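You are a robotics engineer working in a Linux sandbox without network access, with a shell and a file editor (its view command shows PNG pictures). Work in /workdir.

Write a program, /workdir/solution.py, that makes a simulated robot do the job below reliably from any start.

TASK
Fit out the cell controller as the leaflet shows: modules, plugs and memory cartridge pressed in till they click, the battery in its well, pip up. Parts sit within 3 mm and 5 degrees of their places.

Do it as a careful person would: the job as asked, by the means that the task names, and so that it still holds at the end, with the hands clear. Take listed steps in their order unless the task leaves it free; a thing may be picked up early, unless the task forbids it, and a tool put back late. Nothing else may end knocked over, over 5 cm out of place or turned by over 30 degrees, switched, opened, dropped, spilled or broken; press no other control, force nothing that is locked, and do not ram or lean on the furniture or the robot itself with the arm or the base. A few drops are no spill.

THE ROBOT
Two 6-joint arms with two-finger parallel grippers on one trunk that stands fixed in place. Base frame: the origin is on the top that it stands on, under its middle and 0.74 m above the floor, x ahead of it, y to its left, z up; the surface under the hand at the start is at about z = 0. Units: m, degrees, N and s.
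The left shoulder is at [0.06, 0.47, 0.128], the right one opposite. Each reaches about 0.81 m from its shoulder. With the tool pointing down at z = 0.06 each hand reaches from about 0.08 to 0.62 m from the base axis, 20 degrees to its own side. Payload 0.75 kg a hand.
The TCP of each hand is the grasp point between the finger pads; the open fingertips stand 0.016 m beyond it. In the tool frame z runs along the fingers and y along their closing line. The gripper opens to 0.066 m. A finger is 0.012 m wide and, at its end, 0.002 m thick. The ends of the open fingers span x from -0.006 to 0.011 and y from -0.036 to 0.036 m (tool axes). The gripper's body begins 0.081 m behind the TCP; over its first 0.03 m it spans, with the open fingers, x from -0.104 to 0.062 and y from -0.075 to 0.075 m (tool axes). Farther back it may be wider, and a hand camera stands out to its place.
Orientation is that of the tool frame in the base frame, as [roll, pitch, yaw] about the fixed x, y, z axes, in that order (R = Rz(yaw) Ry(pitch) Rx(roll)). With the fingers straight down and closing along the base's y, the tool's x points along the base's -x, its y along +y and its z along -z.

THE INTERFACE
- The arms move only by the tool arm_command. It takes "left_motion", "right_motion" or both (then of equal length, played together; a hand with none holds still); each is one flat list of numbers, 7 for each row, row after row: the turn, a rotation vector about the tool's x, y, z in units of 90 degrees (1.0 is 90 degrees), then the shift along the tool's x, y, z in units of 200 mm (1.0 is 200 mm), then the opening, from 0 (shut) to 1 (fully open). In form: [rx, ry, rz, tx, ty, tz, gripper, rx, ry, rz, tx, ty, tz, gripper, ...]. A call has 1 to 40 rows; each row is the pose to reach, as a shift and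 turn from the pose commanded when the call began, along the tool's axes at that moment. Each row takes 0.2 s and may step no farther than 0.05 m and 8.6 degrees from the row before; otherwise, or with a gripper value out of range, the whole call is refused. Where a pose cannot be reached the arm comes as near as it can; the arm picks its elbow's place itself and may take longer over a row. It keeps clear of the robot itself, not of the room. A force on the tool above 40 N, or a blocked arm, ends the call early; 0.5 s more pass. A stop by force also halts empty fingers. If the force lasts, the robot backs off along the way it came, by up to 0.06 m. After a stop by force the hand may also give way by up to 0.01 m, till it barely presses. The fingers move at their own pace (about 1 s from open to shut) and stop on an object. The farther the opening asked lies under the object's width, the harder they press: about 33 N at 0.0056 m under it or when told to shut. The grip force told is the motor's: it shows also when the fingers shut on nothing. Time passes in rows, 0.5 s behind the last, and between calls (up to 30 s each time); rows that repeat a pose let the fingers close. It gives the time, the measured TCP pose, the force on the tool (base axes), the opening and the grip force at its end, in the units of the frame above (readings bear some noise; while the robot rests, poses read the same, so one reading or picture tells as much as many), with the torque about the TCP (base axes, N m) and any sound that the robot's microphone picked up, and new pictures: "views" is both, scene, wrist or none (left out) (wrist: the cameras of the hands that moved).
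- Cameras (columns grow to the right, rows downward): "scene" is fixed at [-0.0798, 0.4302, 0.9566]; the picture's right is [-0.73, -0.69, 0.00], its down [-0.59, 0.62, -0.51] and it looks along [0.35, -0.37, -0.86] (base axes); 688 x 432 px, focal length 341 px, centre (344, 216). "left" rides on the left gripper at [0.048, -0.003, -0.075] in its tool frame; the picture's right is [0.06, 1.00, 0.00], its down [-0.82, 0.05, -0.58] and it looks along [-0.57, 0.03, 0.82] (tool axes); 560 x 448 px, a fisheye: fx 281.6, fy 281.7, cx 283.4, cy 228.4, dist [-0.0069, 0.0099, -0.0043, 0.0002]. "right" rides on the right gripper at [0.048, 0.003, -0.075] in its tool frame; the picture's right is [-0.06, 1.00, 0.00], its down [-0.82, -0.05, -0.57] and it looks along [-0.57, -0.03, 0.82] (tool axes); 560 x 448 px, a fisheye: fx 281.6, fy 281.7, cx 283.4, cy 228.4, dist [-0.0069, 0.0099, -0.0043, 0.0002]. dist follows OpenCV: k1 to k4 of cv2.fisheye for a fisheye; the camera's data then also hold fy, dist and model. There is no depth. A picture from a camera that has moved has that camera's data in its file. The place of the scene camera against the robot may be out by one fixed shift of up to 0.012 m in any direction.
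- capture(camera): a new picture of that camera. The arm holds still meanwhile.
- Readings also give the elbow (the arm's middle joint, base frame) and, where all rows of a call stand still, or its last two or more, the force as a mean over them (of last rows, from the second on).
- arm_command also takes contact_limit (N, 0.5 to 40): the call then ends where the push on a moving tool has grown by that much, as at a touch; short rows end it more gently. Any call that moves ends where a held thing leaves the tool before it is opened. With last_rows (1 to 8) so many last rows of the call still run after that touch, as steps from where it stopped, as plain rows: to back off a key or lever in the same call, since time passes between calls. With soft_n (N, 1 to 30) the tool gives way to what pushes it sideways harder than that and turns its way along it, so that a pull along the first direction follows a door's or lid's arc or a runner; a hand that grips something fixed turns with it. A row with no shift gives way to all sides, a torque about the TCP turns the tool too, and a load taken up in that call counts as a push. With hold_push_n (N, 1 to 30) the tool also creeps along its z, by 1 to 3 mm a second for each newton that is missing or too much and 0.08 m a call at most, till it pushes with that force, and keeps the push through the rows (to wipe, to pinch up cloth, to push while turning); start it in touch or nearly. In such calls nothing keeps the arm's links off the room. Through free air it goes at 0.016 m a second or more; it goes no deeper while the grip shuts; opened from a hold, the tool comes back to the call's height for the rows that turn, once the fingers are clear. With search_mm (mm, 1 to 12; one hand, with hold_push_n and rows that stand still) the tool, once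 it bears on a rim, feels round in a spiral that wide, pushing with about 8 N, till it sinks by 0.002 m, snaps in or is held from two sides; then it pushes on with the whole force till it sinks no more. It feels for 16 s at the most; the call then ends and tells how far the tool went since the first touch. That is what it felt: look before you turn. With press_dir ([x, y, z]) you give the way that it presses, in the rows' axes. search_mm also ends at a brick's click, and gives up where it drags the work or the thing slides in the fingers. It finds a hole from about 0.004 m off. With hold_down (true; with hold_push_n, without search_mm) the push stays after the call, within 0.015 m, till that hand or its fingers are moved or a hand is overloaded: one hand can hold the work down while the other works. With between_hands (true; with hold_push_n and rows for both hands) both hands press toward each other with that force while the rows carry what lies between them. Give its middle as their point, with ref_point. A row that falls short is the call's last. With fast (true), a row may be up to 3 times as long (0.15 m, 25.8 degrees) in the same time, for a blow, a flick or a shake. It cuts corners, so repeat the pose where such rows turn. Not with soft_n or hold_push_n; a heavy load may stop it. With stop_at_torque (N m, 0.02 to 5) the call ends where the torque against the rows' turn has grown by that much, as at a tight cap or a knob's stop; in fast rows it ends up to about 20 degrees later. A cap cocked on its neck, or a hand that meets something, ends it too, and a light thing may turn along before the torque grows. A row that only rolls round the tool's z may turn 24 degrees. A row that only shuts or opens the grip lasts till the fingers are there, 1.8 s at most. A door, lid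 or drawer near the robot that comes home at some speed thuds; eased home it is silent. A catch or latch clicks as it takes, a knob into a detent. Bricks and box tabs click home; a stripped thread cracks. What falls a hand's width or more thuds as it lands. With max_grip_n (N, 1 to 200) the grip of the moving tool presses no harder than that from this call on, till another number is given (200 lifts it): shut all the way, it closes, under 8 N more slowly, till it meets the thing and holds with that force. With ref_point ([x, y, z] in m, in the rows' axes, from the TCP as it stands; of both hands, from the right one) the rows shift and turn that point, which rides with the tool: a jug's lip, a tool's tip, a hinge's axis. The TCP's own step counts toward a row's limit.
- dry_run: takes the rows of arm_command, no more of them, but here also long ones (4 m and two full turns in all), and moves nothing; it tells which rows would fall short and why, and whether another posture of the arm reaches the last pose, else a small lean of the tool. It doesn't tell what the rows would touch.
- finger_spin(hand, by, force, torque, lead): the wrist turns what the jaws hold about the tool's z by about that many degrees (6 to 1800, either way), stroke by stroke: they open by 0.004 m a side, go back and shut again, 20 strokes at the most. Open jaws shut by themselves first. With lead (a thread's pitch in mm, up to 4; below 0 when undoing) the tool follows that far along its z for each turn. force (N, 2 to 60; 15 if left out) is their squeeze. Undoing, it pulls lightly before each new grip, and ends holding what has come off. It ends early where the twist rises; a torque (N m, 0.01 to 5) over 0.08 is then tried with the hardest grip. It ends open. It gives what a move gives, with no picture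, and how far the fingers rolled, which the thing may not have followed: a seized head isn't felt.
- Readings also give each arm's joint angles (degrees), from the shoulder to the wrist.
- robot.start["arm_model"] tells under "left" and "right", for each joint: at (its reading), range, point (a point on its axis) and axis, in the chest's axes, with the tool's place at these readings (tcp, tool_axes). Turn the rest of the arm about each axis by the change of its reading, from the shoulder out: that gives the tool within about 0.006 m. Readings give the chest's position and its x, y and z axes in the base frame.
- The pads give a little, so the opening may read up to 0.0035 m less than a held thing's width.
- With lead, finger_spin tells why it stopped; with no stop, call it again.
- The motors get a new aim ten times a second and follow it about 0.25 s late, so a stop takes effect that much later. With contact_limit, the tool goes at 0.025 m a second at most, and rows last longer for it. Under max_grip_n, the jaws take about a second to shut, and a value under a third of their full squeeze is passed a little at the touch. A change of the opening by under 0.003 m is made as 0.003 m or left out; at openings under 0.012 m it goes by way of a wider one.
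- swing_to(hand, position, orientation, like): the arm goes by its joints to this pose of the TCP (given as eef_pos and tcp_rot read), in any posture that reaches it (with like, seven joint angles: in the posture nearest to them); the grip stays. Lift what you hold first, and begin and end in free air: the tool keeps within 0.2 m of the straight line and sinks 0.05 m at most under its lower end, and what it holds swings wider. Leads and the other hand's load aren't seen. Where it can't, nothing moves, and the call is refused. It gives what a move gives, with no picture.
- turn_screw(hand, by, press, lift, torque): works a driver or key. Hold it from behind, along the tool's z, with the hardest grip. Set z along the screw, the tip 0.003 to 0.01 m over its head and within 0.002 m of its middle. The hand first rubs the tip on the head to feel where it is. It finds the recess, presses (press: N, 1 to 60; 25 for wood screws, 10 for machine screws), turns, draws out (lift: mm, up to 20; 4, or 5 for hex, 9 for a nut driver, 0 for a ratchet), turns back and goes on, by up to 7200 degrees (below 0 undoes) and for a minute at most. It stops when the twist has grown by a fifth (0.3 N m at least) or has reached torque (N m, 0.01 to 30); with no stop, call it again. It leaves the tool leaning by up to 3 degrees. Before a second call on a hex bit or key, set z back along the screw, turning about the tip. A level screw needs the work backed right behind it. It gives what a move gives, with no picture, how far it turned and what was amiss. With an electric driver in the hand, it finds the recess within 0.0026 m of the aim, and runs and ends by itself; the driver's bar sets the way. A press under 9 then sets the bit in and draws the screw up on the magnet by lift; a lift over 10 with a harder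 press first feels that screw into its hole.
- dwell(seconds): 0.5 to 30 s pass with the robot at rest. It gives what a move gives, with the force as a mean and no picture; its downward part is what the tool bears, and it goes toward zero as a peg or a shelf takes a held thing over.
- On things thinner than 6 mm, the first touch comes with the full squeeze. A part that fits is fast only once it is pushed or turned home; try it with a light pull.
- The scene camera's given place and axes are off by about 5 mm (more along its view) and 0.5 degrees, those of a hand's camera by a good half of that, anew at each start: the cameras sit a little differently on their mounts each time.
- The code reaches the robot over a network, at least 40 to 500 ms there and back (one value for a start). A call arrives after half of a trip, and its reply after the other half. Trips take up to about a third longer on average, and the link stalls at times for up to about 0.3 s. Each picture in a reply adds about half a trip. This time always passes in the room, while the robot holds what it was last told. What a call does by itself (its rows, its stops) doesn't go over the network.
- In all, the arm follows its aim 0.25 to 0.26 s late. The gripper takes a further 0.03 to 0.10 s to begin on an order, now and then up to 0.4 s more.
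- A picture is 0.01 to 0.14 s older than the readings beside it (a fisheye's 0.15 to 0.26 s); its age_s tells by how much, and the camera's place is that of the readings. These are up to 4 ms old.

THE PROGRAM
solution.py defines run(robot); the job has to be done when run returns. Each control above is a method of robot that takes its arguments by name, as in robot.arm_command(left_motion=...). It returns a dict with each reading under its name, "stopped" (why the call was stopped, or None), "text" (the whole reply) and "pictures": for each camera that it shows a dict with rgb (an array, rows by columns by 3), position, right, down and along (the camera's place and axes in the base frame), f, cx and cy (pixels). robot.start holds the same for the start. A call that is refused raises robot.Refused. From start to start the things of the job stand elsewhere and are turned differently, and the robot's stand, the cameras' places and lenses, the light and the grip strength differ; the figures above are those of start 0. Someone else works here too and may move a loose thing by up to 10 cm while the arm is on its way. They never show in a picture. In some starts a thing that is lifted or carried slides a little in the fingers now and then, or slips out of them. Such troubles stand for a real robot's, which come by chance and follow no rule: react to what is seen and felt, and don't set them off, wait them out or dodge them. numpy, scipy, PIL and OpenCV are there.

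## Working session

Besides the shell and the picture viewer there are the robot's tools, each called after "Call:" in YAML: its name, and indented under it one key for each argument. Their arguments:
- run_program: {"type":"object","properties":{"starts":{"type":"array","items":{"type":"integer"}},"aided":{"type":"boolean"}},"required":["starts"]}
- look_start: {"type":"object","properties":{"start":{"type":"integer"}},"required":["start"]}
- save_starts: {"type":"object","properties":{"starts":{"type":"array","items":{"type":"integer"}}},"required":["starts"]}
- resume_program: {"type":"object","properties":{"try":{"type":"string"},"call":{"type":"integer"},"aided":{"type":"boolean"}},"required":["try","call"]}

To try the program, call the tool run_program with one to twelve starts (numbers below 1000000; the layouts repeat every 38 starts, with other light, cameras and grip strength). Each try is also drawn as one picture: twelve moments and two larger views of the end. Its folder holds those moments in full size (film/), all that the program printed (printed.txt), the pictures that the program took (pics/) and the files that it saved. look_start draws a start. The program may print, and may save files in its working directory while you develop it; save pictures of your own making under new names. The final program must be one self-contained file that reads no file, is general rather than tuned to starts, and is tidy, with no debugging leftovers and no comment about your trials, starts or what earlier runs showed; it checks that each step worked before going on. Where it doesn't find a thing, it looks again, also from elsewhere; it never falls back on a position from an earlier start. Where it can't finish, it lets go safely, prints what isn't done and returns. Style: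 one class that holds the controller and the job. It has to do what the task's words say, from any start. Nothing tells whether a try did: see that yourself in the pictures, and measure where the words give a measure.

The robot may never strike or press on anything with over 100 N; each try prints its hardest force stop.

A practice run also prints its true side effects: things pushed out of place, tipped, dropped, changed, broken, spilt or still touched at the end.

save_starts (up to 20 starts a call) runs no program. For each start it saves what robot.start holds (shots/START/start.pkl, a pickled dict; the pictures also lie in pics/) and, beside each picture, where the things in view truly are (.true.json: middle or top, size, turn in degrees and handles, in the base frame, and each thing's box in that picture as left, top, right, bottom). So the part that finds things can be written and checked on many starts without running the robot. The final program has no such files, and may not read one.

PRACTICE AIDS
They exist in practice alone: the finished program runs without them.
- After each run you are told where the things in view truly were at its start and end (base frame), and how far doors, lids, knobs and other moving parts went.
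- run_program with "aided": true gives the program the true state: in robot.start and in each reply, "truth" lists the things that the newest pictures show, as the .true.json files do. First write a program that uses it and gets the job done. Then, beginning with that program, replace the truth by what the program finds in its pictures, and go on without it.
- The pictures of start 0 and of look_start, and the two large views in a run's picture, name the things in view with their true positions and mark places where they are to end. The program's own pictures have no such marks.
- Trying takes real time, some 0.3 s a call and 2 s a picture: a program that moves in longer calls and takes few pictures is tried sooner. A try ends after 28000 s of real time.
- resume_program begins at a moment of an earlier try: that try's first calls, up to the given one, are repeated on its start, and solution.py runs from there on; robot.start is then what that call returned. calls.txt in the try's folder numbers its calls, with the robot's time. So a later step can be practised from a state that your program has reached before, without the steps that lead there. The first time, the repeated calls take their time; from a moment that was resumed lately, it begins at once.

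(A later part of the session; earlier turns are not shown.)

```bash
cd /workdir && ls && wc -l src/*.py dev/*.py && cat src/a_head.py
```

```text
__pycache__
dev
pics
runs
shots
solution.py
src
start0
tmp
   196 src/a_head.py
   277 src/b_arm.py
   203 src/c_eye.py
   177 src/d_parts.py
   216 src/e_find.py
   134 src/f_plan.py
   287 src/g_work.py
    71 dev/base0.py
    30 dev/cal1.py
    44 dev/cal2.py
    41 dev/cal3.py
    11 dev/cal4.py
    30 dev/col1.py
    16 dev/devbase.py
    18 dev/e1.py
    34 dev/e2.py
    28 dev/e3.py
    40 dev/e4.py
    63 dev/e5.py
    32 dev/e5run.py
    58 dev/e6.py
    21 dev/e6run.py
    57 dev/e7.py
    28 dev/e7run.py
    30 dev/e8run.py
    26 dev/e9run.py
    38 dev/fit0.py
    89 dev/fit1.py
    16 dev/fr1.py
    12 dev/fr2.py
     8 dev/lg.py
    17 dev/mont.py
    51 dev/off.py
    19 dev/p1.py
    24 dev/p2.py
    19 dev/p3.py
    13 dev/p4.py
    18 dev/p5.py
    17 dev/q1.py
    12 dev/q2.py
    12 dev/q3.py
    26 dev/q4.py
    13 dev/q5.py
    21 dev/q6.py
     9 dev/r1.py
    11 dev/r10.py
    10 dev/r2.py
    10 dev/r3.py
    26 dev/r4.py
    12 dev/r5.py
     9 dev/r6.py
    36 dev/r7.py
     7 dev/r8.py
    23 dev/r9.py
    94 dev/rackba.py
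    48 dev/rackba2.py
    10 dev/s1.py
    51 dev/trace.py
    31 dev/vis0.py
  2980 total
"""Fits out the cell controller: modules, battery, cartridge and plugs, in the leaflet's order."""
import cv2
import numpy as np
from scipy.spatial.transform import Rotation

MM = 0.001
HANDS = ("left", "right")
X, Y, Z = np.eye(3)

# The arms. Joint angles are in degrees, with the right arm's signs.
SHOULDER = {"left": np.array([0.06, 0.47, 0.128]), "right": np.array([0.06, -0.47, 0.128])}
JOINT_AXES = (2, 1, 1, 0, 1, 0)
LINKS = np.array([(0, 0, 0), (0.05955, 0, 0.3), (0.3, 0, 0), (0, 0, 0), (0, 0, 0), (0.1997, 0, 0)])
FLANGE = np.array([[0, 0, 1.0], [0, 1, 0], [-1, 0, 0]])
DOWN = np.diag([-1.0, 1.0, -1.0])
JOINT_MIN = np.array([-165, -80, 15, -115, 14, -168])
JOINT_MAX = np.array([165, 65, 170, 115, 121, 168])
SOFTNESS = np.array([0.2, 0.153, 0.127, 0.6, 0.3, 0.5])  # degrees per N m
FRICTION = np.array([0.11, 0.12, 0.38, 0.16, 0.2, 0.15])  # degrees of lag, unloaded
BACKLASH = np.array([0.02, 0.04, 0.1, 0.1, 0.09, 0.05])
RUN_UP = np.array([0.15, 0.2, 0.3, 0.3, 0.3, 0.25])  # degrees that take up both
# Spread of what is calibrated for each arm: joint offsets, camera mount, seat of the arm.
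ARM_SPREAD = np.array([1.2, 0.7, 0.7, 3, 2, 4] + [2, 2.5, 4, 0.25, 0.25, 0.2] + [1, 1.5, 1, 0.3, 0.3, 0.01])
TWIST_UNIT = np.array([MM] * 3 + [np.pi / 180] * 3)

# The hand, in mm along the tool's axes. A finger's sections: z, x from, x to, y from, y to (beyond its pad).
FINGER = np.array([(16.5, -3, 6.5, 0, 2.5), (0, -8.5, 9, 0.5, 10), (-20, -15, 15, 2, 19), (-35, -21, 22, 3, 26),
                   (-52, -28, 29, 4, 33), (-80, -35, 28, 5, 33)], float)
# The rest: outline in x and z, half its width in y, and how densely it is sampled.
HAND_BODY = (([(-36, -80), (26, -80), (26, -112), (-36, -112)], 75, 14),
             ([(-36, -105), (-55, -100), (-86, -82), (-113, -122), (-80, -142), (-36, -128)], 23, 12),
             ([(26, -84), (40, -78), (52, -73), (62, -88), (46, -96), (26, -91)], 9, 10),
             ([(-40, -112), (32, -112), (32, -235), (-40, -235)], 38, 26))

# The parts: size in mm when upright, with the longer side along y; colour; height of the coloured cap.
PARTS = {"power module": ((44, 52, 58), "light", 18), "processor module": ((44, 52, 58), "dark", 18),
         "input module": ((26, 52, 58), "blue", 18), "output module": ((26, 52, 58), "red", 18),
         "analogue module": ((26, 52, 58), "green", 18), "safety module": ((26, 52, 58), "yellow", 18),
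         "backup battery": ((14, 14, 25), "purple", 25), "orange supply plug": ((14, 30, 20), "orange", 20),
         "memory cartridge": ((12, 22, 26), "white", 26), "blue terminal plug": ((14, 32, 20), "blue", 20),
         "red terminal plug": ((14, 32, 20), "red", 20), "green terminal plug": ((14, 32, 20), "green", 20),
         "yellow terminal plug": ((14, 32, 20), "yellow", 20)}
HALF = {name: np.array(part[0]) * MM / 2 for name, part in PARTS.items()}
CORNERS = np.array([(x, y, z) for x in (-1, 1) for y in (-1, 1) for z in (-1, 1)], float)

# How a part may rest: the turn from upright.
RESTS = {"upright": np.eye(3), "side": np.array([[0, 0, -1.0], [0, 1, 0], [1, 0, 0]]),
         "edge": np.array([[1.0, 0, 0], [0, 0, -1], [0, 1, 0]]), "head": np.diag([1.0, -1, -1])}

# Colours are told apart by linear scores of a pixel's tint: red less green, blue less green, and green, against the table.
COLOURS = {"table": (0, 0, 0, 0), "grey": (94, 50, -18, -7.7), "blue": (19, 126, 7, -10.5), "red": (117, 52, -25, -19.7),
           "green": (-26, -33, -4, -8.3), "yellow": (44, -23, -15, -11.6), "orange": (104, 15, -28, -20.3),
           "purple": (79, 112, -12, -13.2)}

# The rack, in mm: x along the slots, y from the labels to the back, z up from the table.
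SLOTS = {"power": -86.5, "processor": -37.5, "input": 2.5, "output": 33.5, "analogue": 64.5, "safety": 95.5}
SLOT_WIDTHS = (44, 44, 26, 26, 26, 26)
LABELS = ("light", "dark", "blue", "red", "green", "yellow")
RACK_TOP, RACK_FLOOR, MODULE_TOP = 22.3, 12.2, 70.2
# Where each part belongs: its slot, the place of its middle from that slot's, and its turn.
SEATS = {"power module": ("power", 0, 0, 41.2, 0), "processor module": ("processor", 0, 0, 41.2, 0),
         "input module": ("input", 0, 0, 41.2, 0), "output module": ("output", 0, 0, 41.2, 0),
         "analogue module": ("analogue", 0, 0, 41.2, 0), "safety module": ("safety", 0, 0, 41.2, 0),
         "backup battery": ("processor", 10.8, -6.7, 70, 0), "orange supply plug": ("power", 0, -8, 72.2, 90),
         "memory cartridge": ("processor", -9.5, -6.7, 75.2, 0), "blue terminal plug": ("input", 0, -6.1, 72.2, 0),
         "red terminal plug": ("output", 0, -6.1, 72.2, 0), "green terminal plug": ("analogue", 0, -6.1, 72.2, 0),
         "yellow terminal plug": ("safety", 0, -6.1, 72.2, 0)}
# How far below its top the fingertips take an upright part, in mm.
GRIP_DEPTH = {"module": 26, "battery": 9, "plug": 8.5, "cartridge": 13}
# A part is turned a quarter by taking it with the hand at one of these tilts and setting it down at the other.
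TURNING_TILTS = (35, -55)
# The step in red, green and blue on passing into an area of that colour.
STEPS = {"blue": (-1, 0, 1), "red": (1, -0.5, -0.5), "green": (-0.6, 1, -0.4), "yellow": (0.6, 0.4, -1),
         "light": (1, 1, 1), "dark": (-1, -1, -1), "metal": (1, -0.5, -0.5), "white": (-1, 0, 1), "any": (0, 0, 0)}


def pose(position=(0, 0, 0), axes=np.eye(3)):
    T = np.eye(4)
    T[:3, :3], T[:3, 3] = axes, position
    return T


def inv(T):
    return pose(-T[:3, :3].T @ T[:3, 3], T[:3, :3].T)


def apply(T, points):
    return points @ T[:3, :3].T + T[:3, 3]


def unit(v):
    return v / (np.linalg.norm(v, axis=-1, keepdims=True) + 1e-12)


def turn(axis, degrees):
    return cv2.Rodrigues(np.radians(degrees) * np.asarray(axis, float))[0]


def from_twist(twist):
    return pose(twist[:3], cv2.Rodrigues(np.asarray(twist[3:], float))[0])


def to_twist(T):
    return np.r_[T[:3, 3], Rotation.from_matrix(T[:3, :3]).as_rotvec()]


def adjoint(T):
    A = np.zeros((6, 6))
    A[:3, :3] = A[3:, 3:] = T[:3, :3]
    A[:3, 3:] = np.cross(T[:3, 3], T[:3, :3].T).T
    return A


def spread(sigmas, T=np.eye(4)):
    """Covariance of a twist, from its sigmas in mm and degrees along the axes of T."""
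    A = adjoint(T) * (TWIST_UNIT * sigmas)
    return A @ A.T


def heading(v):
    return np.degrees(np.arctan2(v[1], v[0]))


def chain(q):
    """Joint points, joint axes and tool pose, from the shoulder."""
    point, R, points, axes = np.zeros(3), np.eye(3), [], []
    for axis, angle, link in zip(JOINT_AXES, q - (0, 0, 90, 0, 0, 0), LINKS):
        points.append(point)
        axes.append(R[:, axis])
        R = R @ turn((X, Y, Z)[axis], angle)
        point = point + R @ link
    return np.array(points), np.array(axes), pose(point, R @ FLANGE)


def solve_joints(T):
    """Joint angles for a tool pose given from the shoulder; the arm stretches where that is too far."""
    wrist = T[:3, 3] - LINKS[5, 0] * T[:3, 2]
    out, far = np.hypot(*wrist[:2]), np.linalg.norm(wrist)
    upper, fore = np.linalg.norm(LINKS[1]), LINKS[2, 0]
    lean = np.arctan2(out, wrist[2]) - np.arccos(min(1, (upper ** 2 + far ** 2 - fore ** 2) / (2 * upper * far)))
    shoulder = np.degrees(lean - np.arctan2(LINKS[1, 0], LINKS[1, 2]))
    forearm = np.degrees(np.arctan2(out - upper * np.sin(lean), wrist[2] - upper * np.cos(lean)))
    M = (turn(Z, heading(wrist)) @ turn(Y, forearm - 90)).T @ T[:3, :3] @ FLANGE.T
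    wrist_angles = np.arctan2(M[1, 0], -M[2, 0]), np.arccos(np.clip(M[0, 0], -1, 1)), np.arctan2(M[0, 1], M[0, 2])
    return np.r_[heading(wrist), shoulder, forearm - shoulder, np.degrees(wrist_angles)]


def outline(x0, x1, y0, y1, z, colour="any", step=4):
    """Edge samples round a rectangle given in mm: point, direction, way inward and colour step."""
    corners = np.array([(x0, y0, z), (x1, y0, z), (x1, y1, z), (x0, y1, z)], float)
    return np.vstack([edge(a, b, np.cross(Z, b - a), colour, step) for a, b in zip(corners, np.roll(corners, -1, 0))])


def edge(a, b, inward, colour="any", step=4):
    length = np.linalg.norm(b - a)
    count = max(1, int((length - 2) / step))
    points = (a + b) / 2 + np.outer((np.arange(count) - (count - 1) / 2) * step, (b - a) / length)
    return np.c_[points * MM, np.tile(np.r_[unit(b - a), unit(inward), unit(np.array(STEPS[colour], float))], (count, 1))]


def circle(x, y, z, radius, colour="any", count=8):
    """Edge samples round a circle given in mm."""
    outward = np.array([turn(Z, 360 * i / count)[:, 0] for i in range(count)])
    step = np.tile(unit(np.array(STEPS[colour], float)), (count, 1))
    return np.c_[((x, y, z) + radius * outward) * MM, np.cross(Z, outward), -outward, step]


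def box(x0, x1, y0, y1, z0, z1):
    return np.array([(x0, y0, z0), (x1, y1, z1)]) * MM


def moved_edges(T, edges):
    return np.c_[apply(T, edges[:, :3]), edges[:, 3:6] @ T[:3, :3].T, edges[:, 6:9] @ T[:3, :3].T, edges[:, 9:]]


def levelled(axes):
    """The nearest axes of which one is upright."""
    up = axes[:, np.argmax(abs(axes[2]))]
    lean = np.cross(up * np.sign(up[2]), Z)
    return turn(unit(lean), np.degrees(np.arcsin(np.linalg.norm(lean)))) @ axes


def resampled(points, step):
    """Points along a polyline, no farther apart than step."""
    points = np.asarray(points, float)
    runs = [np.linspace(a, b, int(np.ceil(np.linalg.norm(b - a) / step)), endpoint=False) for a, b in zip(points, points[1:])]
    return np.vstack(runs + [points[-1:]])


LEAFLET_FACE = pose((0, -0.0965, 0), turn(X, 63))


class Trouble(Exception):
    """A step has not worked."""
```

```bash
cd /workdir && cat src/b_arm.py
```

```text
class Fitter:
    def __init__(self, robot):
        self.robot = robot
        self.reply = robot.start
        self.random = np.random.default_rng(0)
        self.errors = {h: np.zeros(18) for h in HANDS}
        self.covariance = np.diag(np.r_[ARM_SPREAD, ARM_SPREAD, 100, 100, 20] ** 2)
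        self.mount = {h: inv(self.told_pose(h)) @ self.told_camera(robot.start["pictures"][h]) for h in HANDS}
        self.reading = {h: self.told_joints(h) for h in HANDS}
        self.command = {h: self.reading[h].copy() for h in HANDS}
        self.way = {h: np.zeros(6) for h in HANDS}
        self.lash = {h: np.zeros(6) for h in HANDS}
        self.opening = {h: 1.0 for h in HANDS}
        self.table_colour = {h: np.float32([120, 166, 170]) for h in HANDS}
        self.finger_points, self.body_points = self.hand_model()
        self.adrift = set(HANDS)  # arms whose command is not known
        self.working = "right"  # the arm that is not parked
        self.sightings = []
        self.rack = self.leaflet = None
        self.where = {}  # poses of the parts that stand or lie somewhere
        self.last_seen = {}  # places of the parts that have gone missing
        self.inspected, self.tumbled, self.fitted = set(), set(), []
        self.load = None  # the part in the working hand
        self.grip = self.first_grip = self.origin = None
        self.snapped = False

    # ---------------------------------------------------------------- where the arms are

    def told_pose(self, hand):
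        axes = Rotation.from_euler("xyz", self.reply[hand + "_tcp_rot"], degrees=True).as_matrix()
        return pose(self.reply[hand + "_eef_pos"], axes)

    def told_joints(self, hand):
        return solve_joints(pose(-SHOULDER[hand]) @ self.told_pose(hand))

    @staticmethod
    def told_camera(picture):
        u, _, vt = np.linalg.svd(np.array([picture["right"], picture["down"], picture["along"]]).T)
        return pose(picture["position"], u @ vt)

    def seat(self, hand):
        return pose(SHOULDER[hand]) @ from_twist(self.errors[hand][12:] * TWIST_UNIT)

    def lens(self, hand):
        """The camera in the tool's frame."""
        return self.mount[hand] @ from_twist(self.errors[hand][6:12] * TWIST_UNIT)

    def joints(self, hand):
        """The true joint angles."""
        return self.reading[hand] + self.lash[hand] + self.errors[hand][:6]

    def tool(self, hand, q=None):
        return self.seat(hand) @ chain(self.joints(hand) if q is None else q)[2]

    def joints_for(self, hand, T):
        return solve_joints(inv(self.seat(hand)) @ T)

    def within_reach(self, hand, q):
        read = q - self.errors[hand][:6]
        return bool(np.all(read > JOINT_MIN) and np.all(read < JOINT_MAX))

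    # ---------------------------------------------------------------- moving

    def take(self, reply):
        self.reply = reply
        self.snapped |= any("snap" in line or "click" in line for line in reply["text"].splitlines() if line.startswith("heard"))
        for hand in HANDS:
            now = self.told_joints(hand)
            self.lash[hand] = np.clip(self.lash[hand] - (now - self.reading[hand]), -BACKLASH, BACKLASH)
            self.reading[hand] = now
        return reply

    def order_for(self, hand, q, way, force=np.zeros(3)):
        """The joint command that brings the soft joints to q, moving that way and pressing with that force."""
        points, axes, T = chain(q)
        loads = ((7.8, (points[1] + points[2]) / 2, 2), (7.4, (points[2] + points[4]) / 2, 3),
                 (8.8, T[:3, 3] - 0.11 * T[:3, 2], 6))
        torque = (np.cross(T[:3, 3] - points, -force) * axes).sum(1)
        for weight, centre, carriers in loads:
            torque[:carriers] += (np.cross(centre - points, -weight * Z) * axes).sum(1)[:carriers]
        lag = FRICTION + BACKLASH + np.array([0, 0.09, 0, 0, 0, 0]) * abs(torque)
        return q - self.errors[hand][:6] - SOFTNESS * torque + lag * way

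    def rows(self, hand, orders):
        """Joint commands as the rows of a call."""
        back, rows, turned = inv(chain(self.command[hand])[2]), [], np.zeros(3)
        for order in orders:
            twist = to_twist(back @ chain(order)[2])
            turned = min(twist[3:], twist[3:] - 2 * np.pi * unit(twist[3:]), key=lambda v: np.linalg.norm(v - turned))
            rows += [*turned / (np.pi / 2), *twist[:3] / 0.2, self.opening[hand]]
        return {hand + "_motion": [float(v) for v in rows]}

    def send(self, hand, wanted, views="none", **options):
        """Plays joint commands, in as many rows and calls as they need; tells whether all were played."""
        orders = [self.command[hand]]
        for order in wanted:
            step = to_twist(inv(chain(orders[-1])[2]) @ chain(order)[2])
            count = 1 + int(max(np.linalg.norm(step[:3]) / 0.047, np.linalg.norm(step[3:]) / 0.144))
            orders += list(np.linspace(orders[-1], order, count + 1)[1:])
        for first in range(1, len(orders), 40):
            part = orders[first:first + 40]
            self.take(self.robot.arm_command(views=views if first + 40 >= len(orders) else "none", **self.rows(hand, part), **options))
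            self.command[hand] = part[-1]
            if self.reply["stopped"] or "out of reach" in self.reply["text"]:
                self.command[hand] = self.order_for(hand, self.joints(hand), 0)
                self.adrift.add(hand)
                return False
        return True

    def accepted(self, hand, path):
        """Whether the robot would go along that path to its end."""
        orders = [self.order_for(hand, path[int(i)], 0) for i in np.linspace(0, len(path) - 1, 40)]
        return "fall short" not in self.robot.dry_run(**self.rows(hand, orders))["text"]

    def follow(self, hand, path, speed=1.0, **options):
        """Moves along a dense list of joint angles that begins where the arm is, easing to a halt."""
        poses = [chain(q)[2] for q in path]
        steps = np.array([to_twist(inv(a) @ b) for a, b in zip(poses, poses[1:])])
        cost = np.maximum(np.linalg.norm(steps[:, :3], axis=1) / 0.034, np.linalg.norm(steps[:, 3:], axis=1) / 0.115)
        length = np.r_[0, np.cumsum(cost / speed + 1e-9)]
        marks = np.linspace(0, 1, int(np.ceil(length[-1] + 0.5)) + 1)[1:]
        marks = np.r_[marks[:-1], 1 - 0.5 * marks[0], 1 - 0.15 * marks[0], 1, 1] * length[-1]
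        orders, anchor = [], path[0]
        for q in np.array([np.interp(marks, length, column) for column in np.transpose(path)]).T:
            moved = abs(q - anchor) > 0.06
            self.way[hand] = np.where(moved, np.sign(q - anchor), self.way[hand])
            anchor = np.where(moved, q, anchor)
            orders.append(self.order_for(hand, q, self.way[hand]))
        return self.send(hand, orders, **options)

    def line(self, hand, start, end, count=12):
        twist = to_twist(inv(start) @ end)
        return [self.joints_for(hand, start @ from_twist(twist * s)) for s in np.linspace(0, 1, count + 1)]

    def slide(self, hand, T, speed=0.5, **options):
        self.resume_control(hand)
        return self.follow(hand, self.line(hand, self.tool(hand), T), speed, **options)

    def settle(self, hand, q, way, **options):
        """Comes to q with each joint moving the given way, so that friction and backlash act alike each time."""
        orders = [self.order_for(hand, q - way * RUN_UP, -way)] * 2
        orders += [self.order_for(hand, q - share * way * RUN_UP, way) for share in (1, 0.6, 0.3, 0.1, 0, 0)]
        self.way[hand] = way
        self.require(self.send(hand, orders, **options))

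    def set_fingers(self, hand, width):
        self.resume_control(hand)
        self.opening[hand] = float(min(width / 0.066, 1))
        self.send(hand, [self.command[hand]] * 2)

    def resume_control(self, hand):
        """After a stop, gives the arm an absolute aim where it stands, so that its command is known again."""
        if hand not in self.adrift:
            return
        self.command[hand] = self.order_for(hand, self.joints(hand), 0)
        T = pose(SHOULDER[hand]) @ chain(self.command[hand])[2]
        angles = Rotation.from_matrix(T[:3, :3]).as_euler("xyz", degrees=True)
        self.take(self.robot.swing_to(hand=hand, position=T[:3, 3].tolist(), orientation=angles.tolist()))
        self.way[hand] = np.zeros(6)
        self.adrift.discard(hand)

    # ---------------------------------------------------------------- keeping clear

    @staticmethod
    def hand_model():
        sections = resampled(FINGER, 9)
        finger = [(x, y, z) for z, x0, x1, y0, y1 in sections for y in (y0, y1) for x in np.linspace(x0, x1, 2 + int((x1 - x0) / 14))]
        body = [(x, y, z) for profile, half, step in HAND_BODY for x, z in resampled(profile + profile[:1], step)
                for y in np.linspace(-half, half, 2 + int(2 * half / step))]
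        return np.array(finger) * MM, np.array(body) * MM

    def fingers(self, width):
        one = self.finger_points + width / 2 * Y
        return one, one * (1, -1, 1)

    def obstacles(self, hand, ignore=()):
        """What the hand has to keep clear of, as prisms: inverse poses, half sizes and corner radii."""
        prisms = [(pose(), (0, 0, 0.055), 0.052), (pose(), (0, 0, 0.125), 0.042), (pose(), (0, 0, 1), 0.026)]
        for side in HANDS:
            foot = pose(SHOULDER[side] * (1, 1, 0))
            prisms += [(foot, (0, 0, 0.022), 0.103), (foot, (0, 0, 0.17), 0.066)]
        prisms.append((self.parking(HANDS[hand == "left"]) @ pose((-0.025, 0, -0.11)), (0.09, 0.078, 0.13), 0))
        if self.rack is not None:
            prisms += [(self.rack @ pose((0, -0.004, 0)), (0.116, 0.038, RACK_TOP * MM), 0),
                       (self.rack @ pose((0, -0.0025, 0)), (0.14, 0.053, 0.005), 0),
                       (pose(self.rack[:3, 3] + 0.88 * Y), (2, 0.2, 1), 0), (pose(self.rack[:3, 3] + 0.75 * X), (0.2, 2, 1), 0)]
        if self.leaflet is not None:
            prisms += [(self.leaflet @ LEAFLET_FACE @ pose((0, 0.15, -0.02)), (0.22, 0.16, 0.028), 0),
                       (self.leaflet @ pose((0, 0.01, 0)), (0.22, 0.1, 0.02), 0),
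                       (self.leaflet @ pose((0, 0.05, 0.08)), (0.22, 0.06, 0.08), 0)]
        prisms += [(T, HALF[name], 0) for name, T in self.where.items() if name not in ignore]
        if set(self.missing()) - set(ignore):
            prisms.append((pose(), (1, 1, 0.06), 0))
        return np.array([inv(p[0]) for p in prisms]), np.array([p[1] for p in prisms]), np.array([p[2] for p in prisms])

    def clearance(self, hand, q, obstacles, width=0.066, load=None):
        """How much nearer the arm could come to anything; load: points of a held part in the tool's frame."""
        points, _, T = chain(q)
        local = np.vstack([*self.fingers(width), self.body_points] + ([] if load is None else [load]))
        margin = np.clip(0.0015 + 0.05 * (0.016 - local[:, 2]), 0.0015, 0.006)
        local = apply(T, local)
        upper = unit(points[2])
        folded = np.linalg.norm(local - np.outer(np.clip(local @ upper, 0, 0.26), upper), axis=1).min() - 0.04
        cloud = apply(self.seat(hand), np.vstack([local, np.linspace(points[4], points[2], 10)]))
        margin = np.r_[margin, [0.04] * 10]
        places, halves, radii = obstacles
        middle = apply(self.seat(hand) @ T, -0.1 * Z)
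        near = np.linalg.norm(np.maximum(abs(places[:, :3, :3] @ middle + places[:, :3, 3]) - halves, 0), axis=1) - radii
        near = (near < 0.21) | (halves[:, 2] > 0.1)
        beyond = np.maximum(abs(places[near, :3, :3] @ cloud.T + places[near, :3, 3:]) - halves[near, :, None], 0)
        across = np.maximum(np.hypot(beyond[:, 0], beyond[:, 1]) - radii[near, None], 0)
        gaps = np.minimum(np.hypot(across, beyond[:, 2]).min(0), cloud[:, 2])
        return min((gaps - margin).min(), folded)

    @staticmethod
    def bulk(name, grip):
        return apply(grip, np.array([(x, y, z) for x in (-1, 0, 1) for y in (-1, -0.5, 0, 0.5, 1) for z in (-1, 0, 1)]) * HALF[name])

    @staticmethod
    def distance(point, obstacles):
        places, halves, radii = obstacles
        beyond = np.maximum(abs(places[:, :3, :3] @ point + places[:, :3, 3]) - halves, 0)
        return np.hypot(np.maximum(np.hypot(beyond[:, 0], beyond[:, 1]) - radii, 0), beyond[:, 2]).min()

    def on_table(self, point, margin=0.0):
        x, y, _ = point - self.rack[:3, 3]
        return -0.1 + margin < point[0] and x < 0.55 - margin and abs(y) < 0.62 - margin

    def route(self, hand, start, goal, obstacles, width=0.066, load=None):
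        """A clear way between two sets of joint angles: direct, or else over the top."""
        ends = [self.clearance(hand, q, obstacles, width, load) for q in (start, goal)]
        poses = self.tool(hand, start), self.tool(hand, goal)
        low, high = JOINT_MIN + self.errors[hand][:6], JOINT_MAX + self.errors[hand][:6]
        scale = np.array([1, 1, 1, 0.6, 0.6, 0.3])
        for room in (0.02, 0.004):
            for rise, pull in ((0, 0), (0.03, 0), (0.07, 0), (0.07, 0.3), (0.14, 0.3), (0.2, 0.6), (0.3, 0.9), (0.3, 0.2)):
                top = min(max(T[2, 3] for T in poses) + rise, 0.36)
                vias = [self.joints_for(hand, pose((pull * (0.26 - T[0, 3]), 0, max(top - T[2, 3], 0))) @ T) for T in poses]
                stops = [start, *np.clip(vias, low, high), goal] if rise else [start, goal]
                path = resampled(stops * scale, 2.0) / scale
                count = np.arange(len(path))
                wanted = np.minimum(room, np.minimum(ends[0] + room / 10 * count, ends[1] + room / 10 * count[::-1]) - 0.002)
                if all(self.clearance(hand, path[i], obstacles, width, load) > wanted[i] for i in self.random.permutation(count)):
                    return path
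        return None

    def travel(self, hand, T, **options):
        self.resume_control(hand)
        path = self.route(hand, self.joints(hand), self.joints_for(hand, T), self.obstacles(hand),
                          max(0.066 * self.opening[hand], self.reply[hand + "_grip_width"]),
                          self.load and self.bulk(self.load, self.grip))
        if path is None:
            raise Trouble("there is no clear way")
        self.require(self.follow(hand, path, **options))

    @staticmethod
    def parking(hand):
        return pose((0.25, SHOULDER[hand][1], 0.25), DOWN)

    def take_turn(self, hand):
        """Parks the other arm."""
        if hand != self.working:
            self.travel(self.working, self.parking(self.working))
            self.working = hand
        self.resume_control(hand)

    def widen(self, hand, width):
        """Sets the opening for the next journey; rises first where the fingers have no room for it."""
        if width > self.reply[hand + "_grip_width"] + 0.003 and self.tool(hand)[2, 3] < 0.14:
            if self.clearance(hand, self.joints(hand), self.obstacles(hand), width) < 0.002:
                self.require(self.slide(hand, pose(0.05 * Z) @ self.tool(hand)))
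        self.opening[hand] = float(min(width / 0.066, 1))

    def require(self, done):
        if not done:
            raise Trouble(self.reply["stopped"] or "the arm has fallen short")
```

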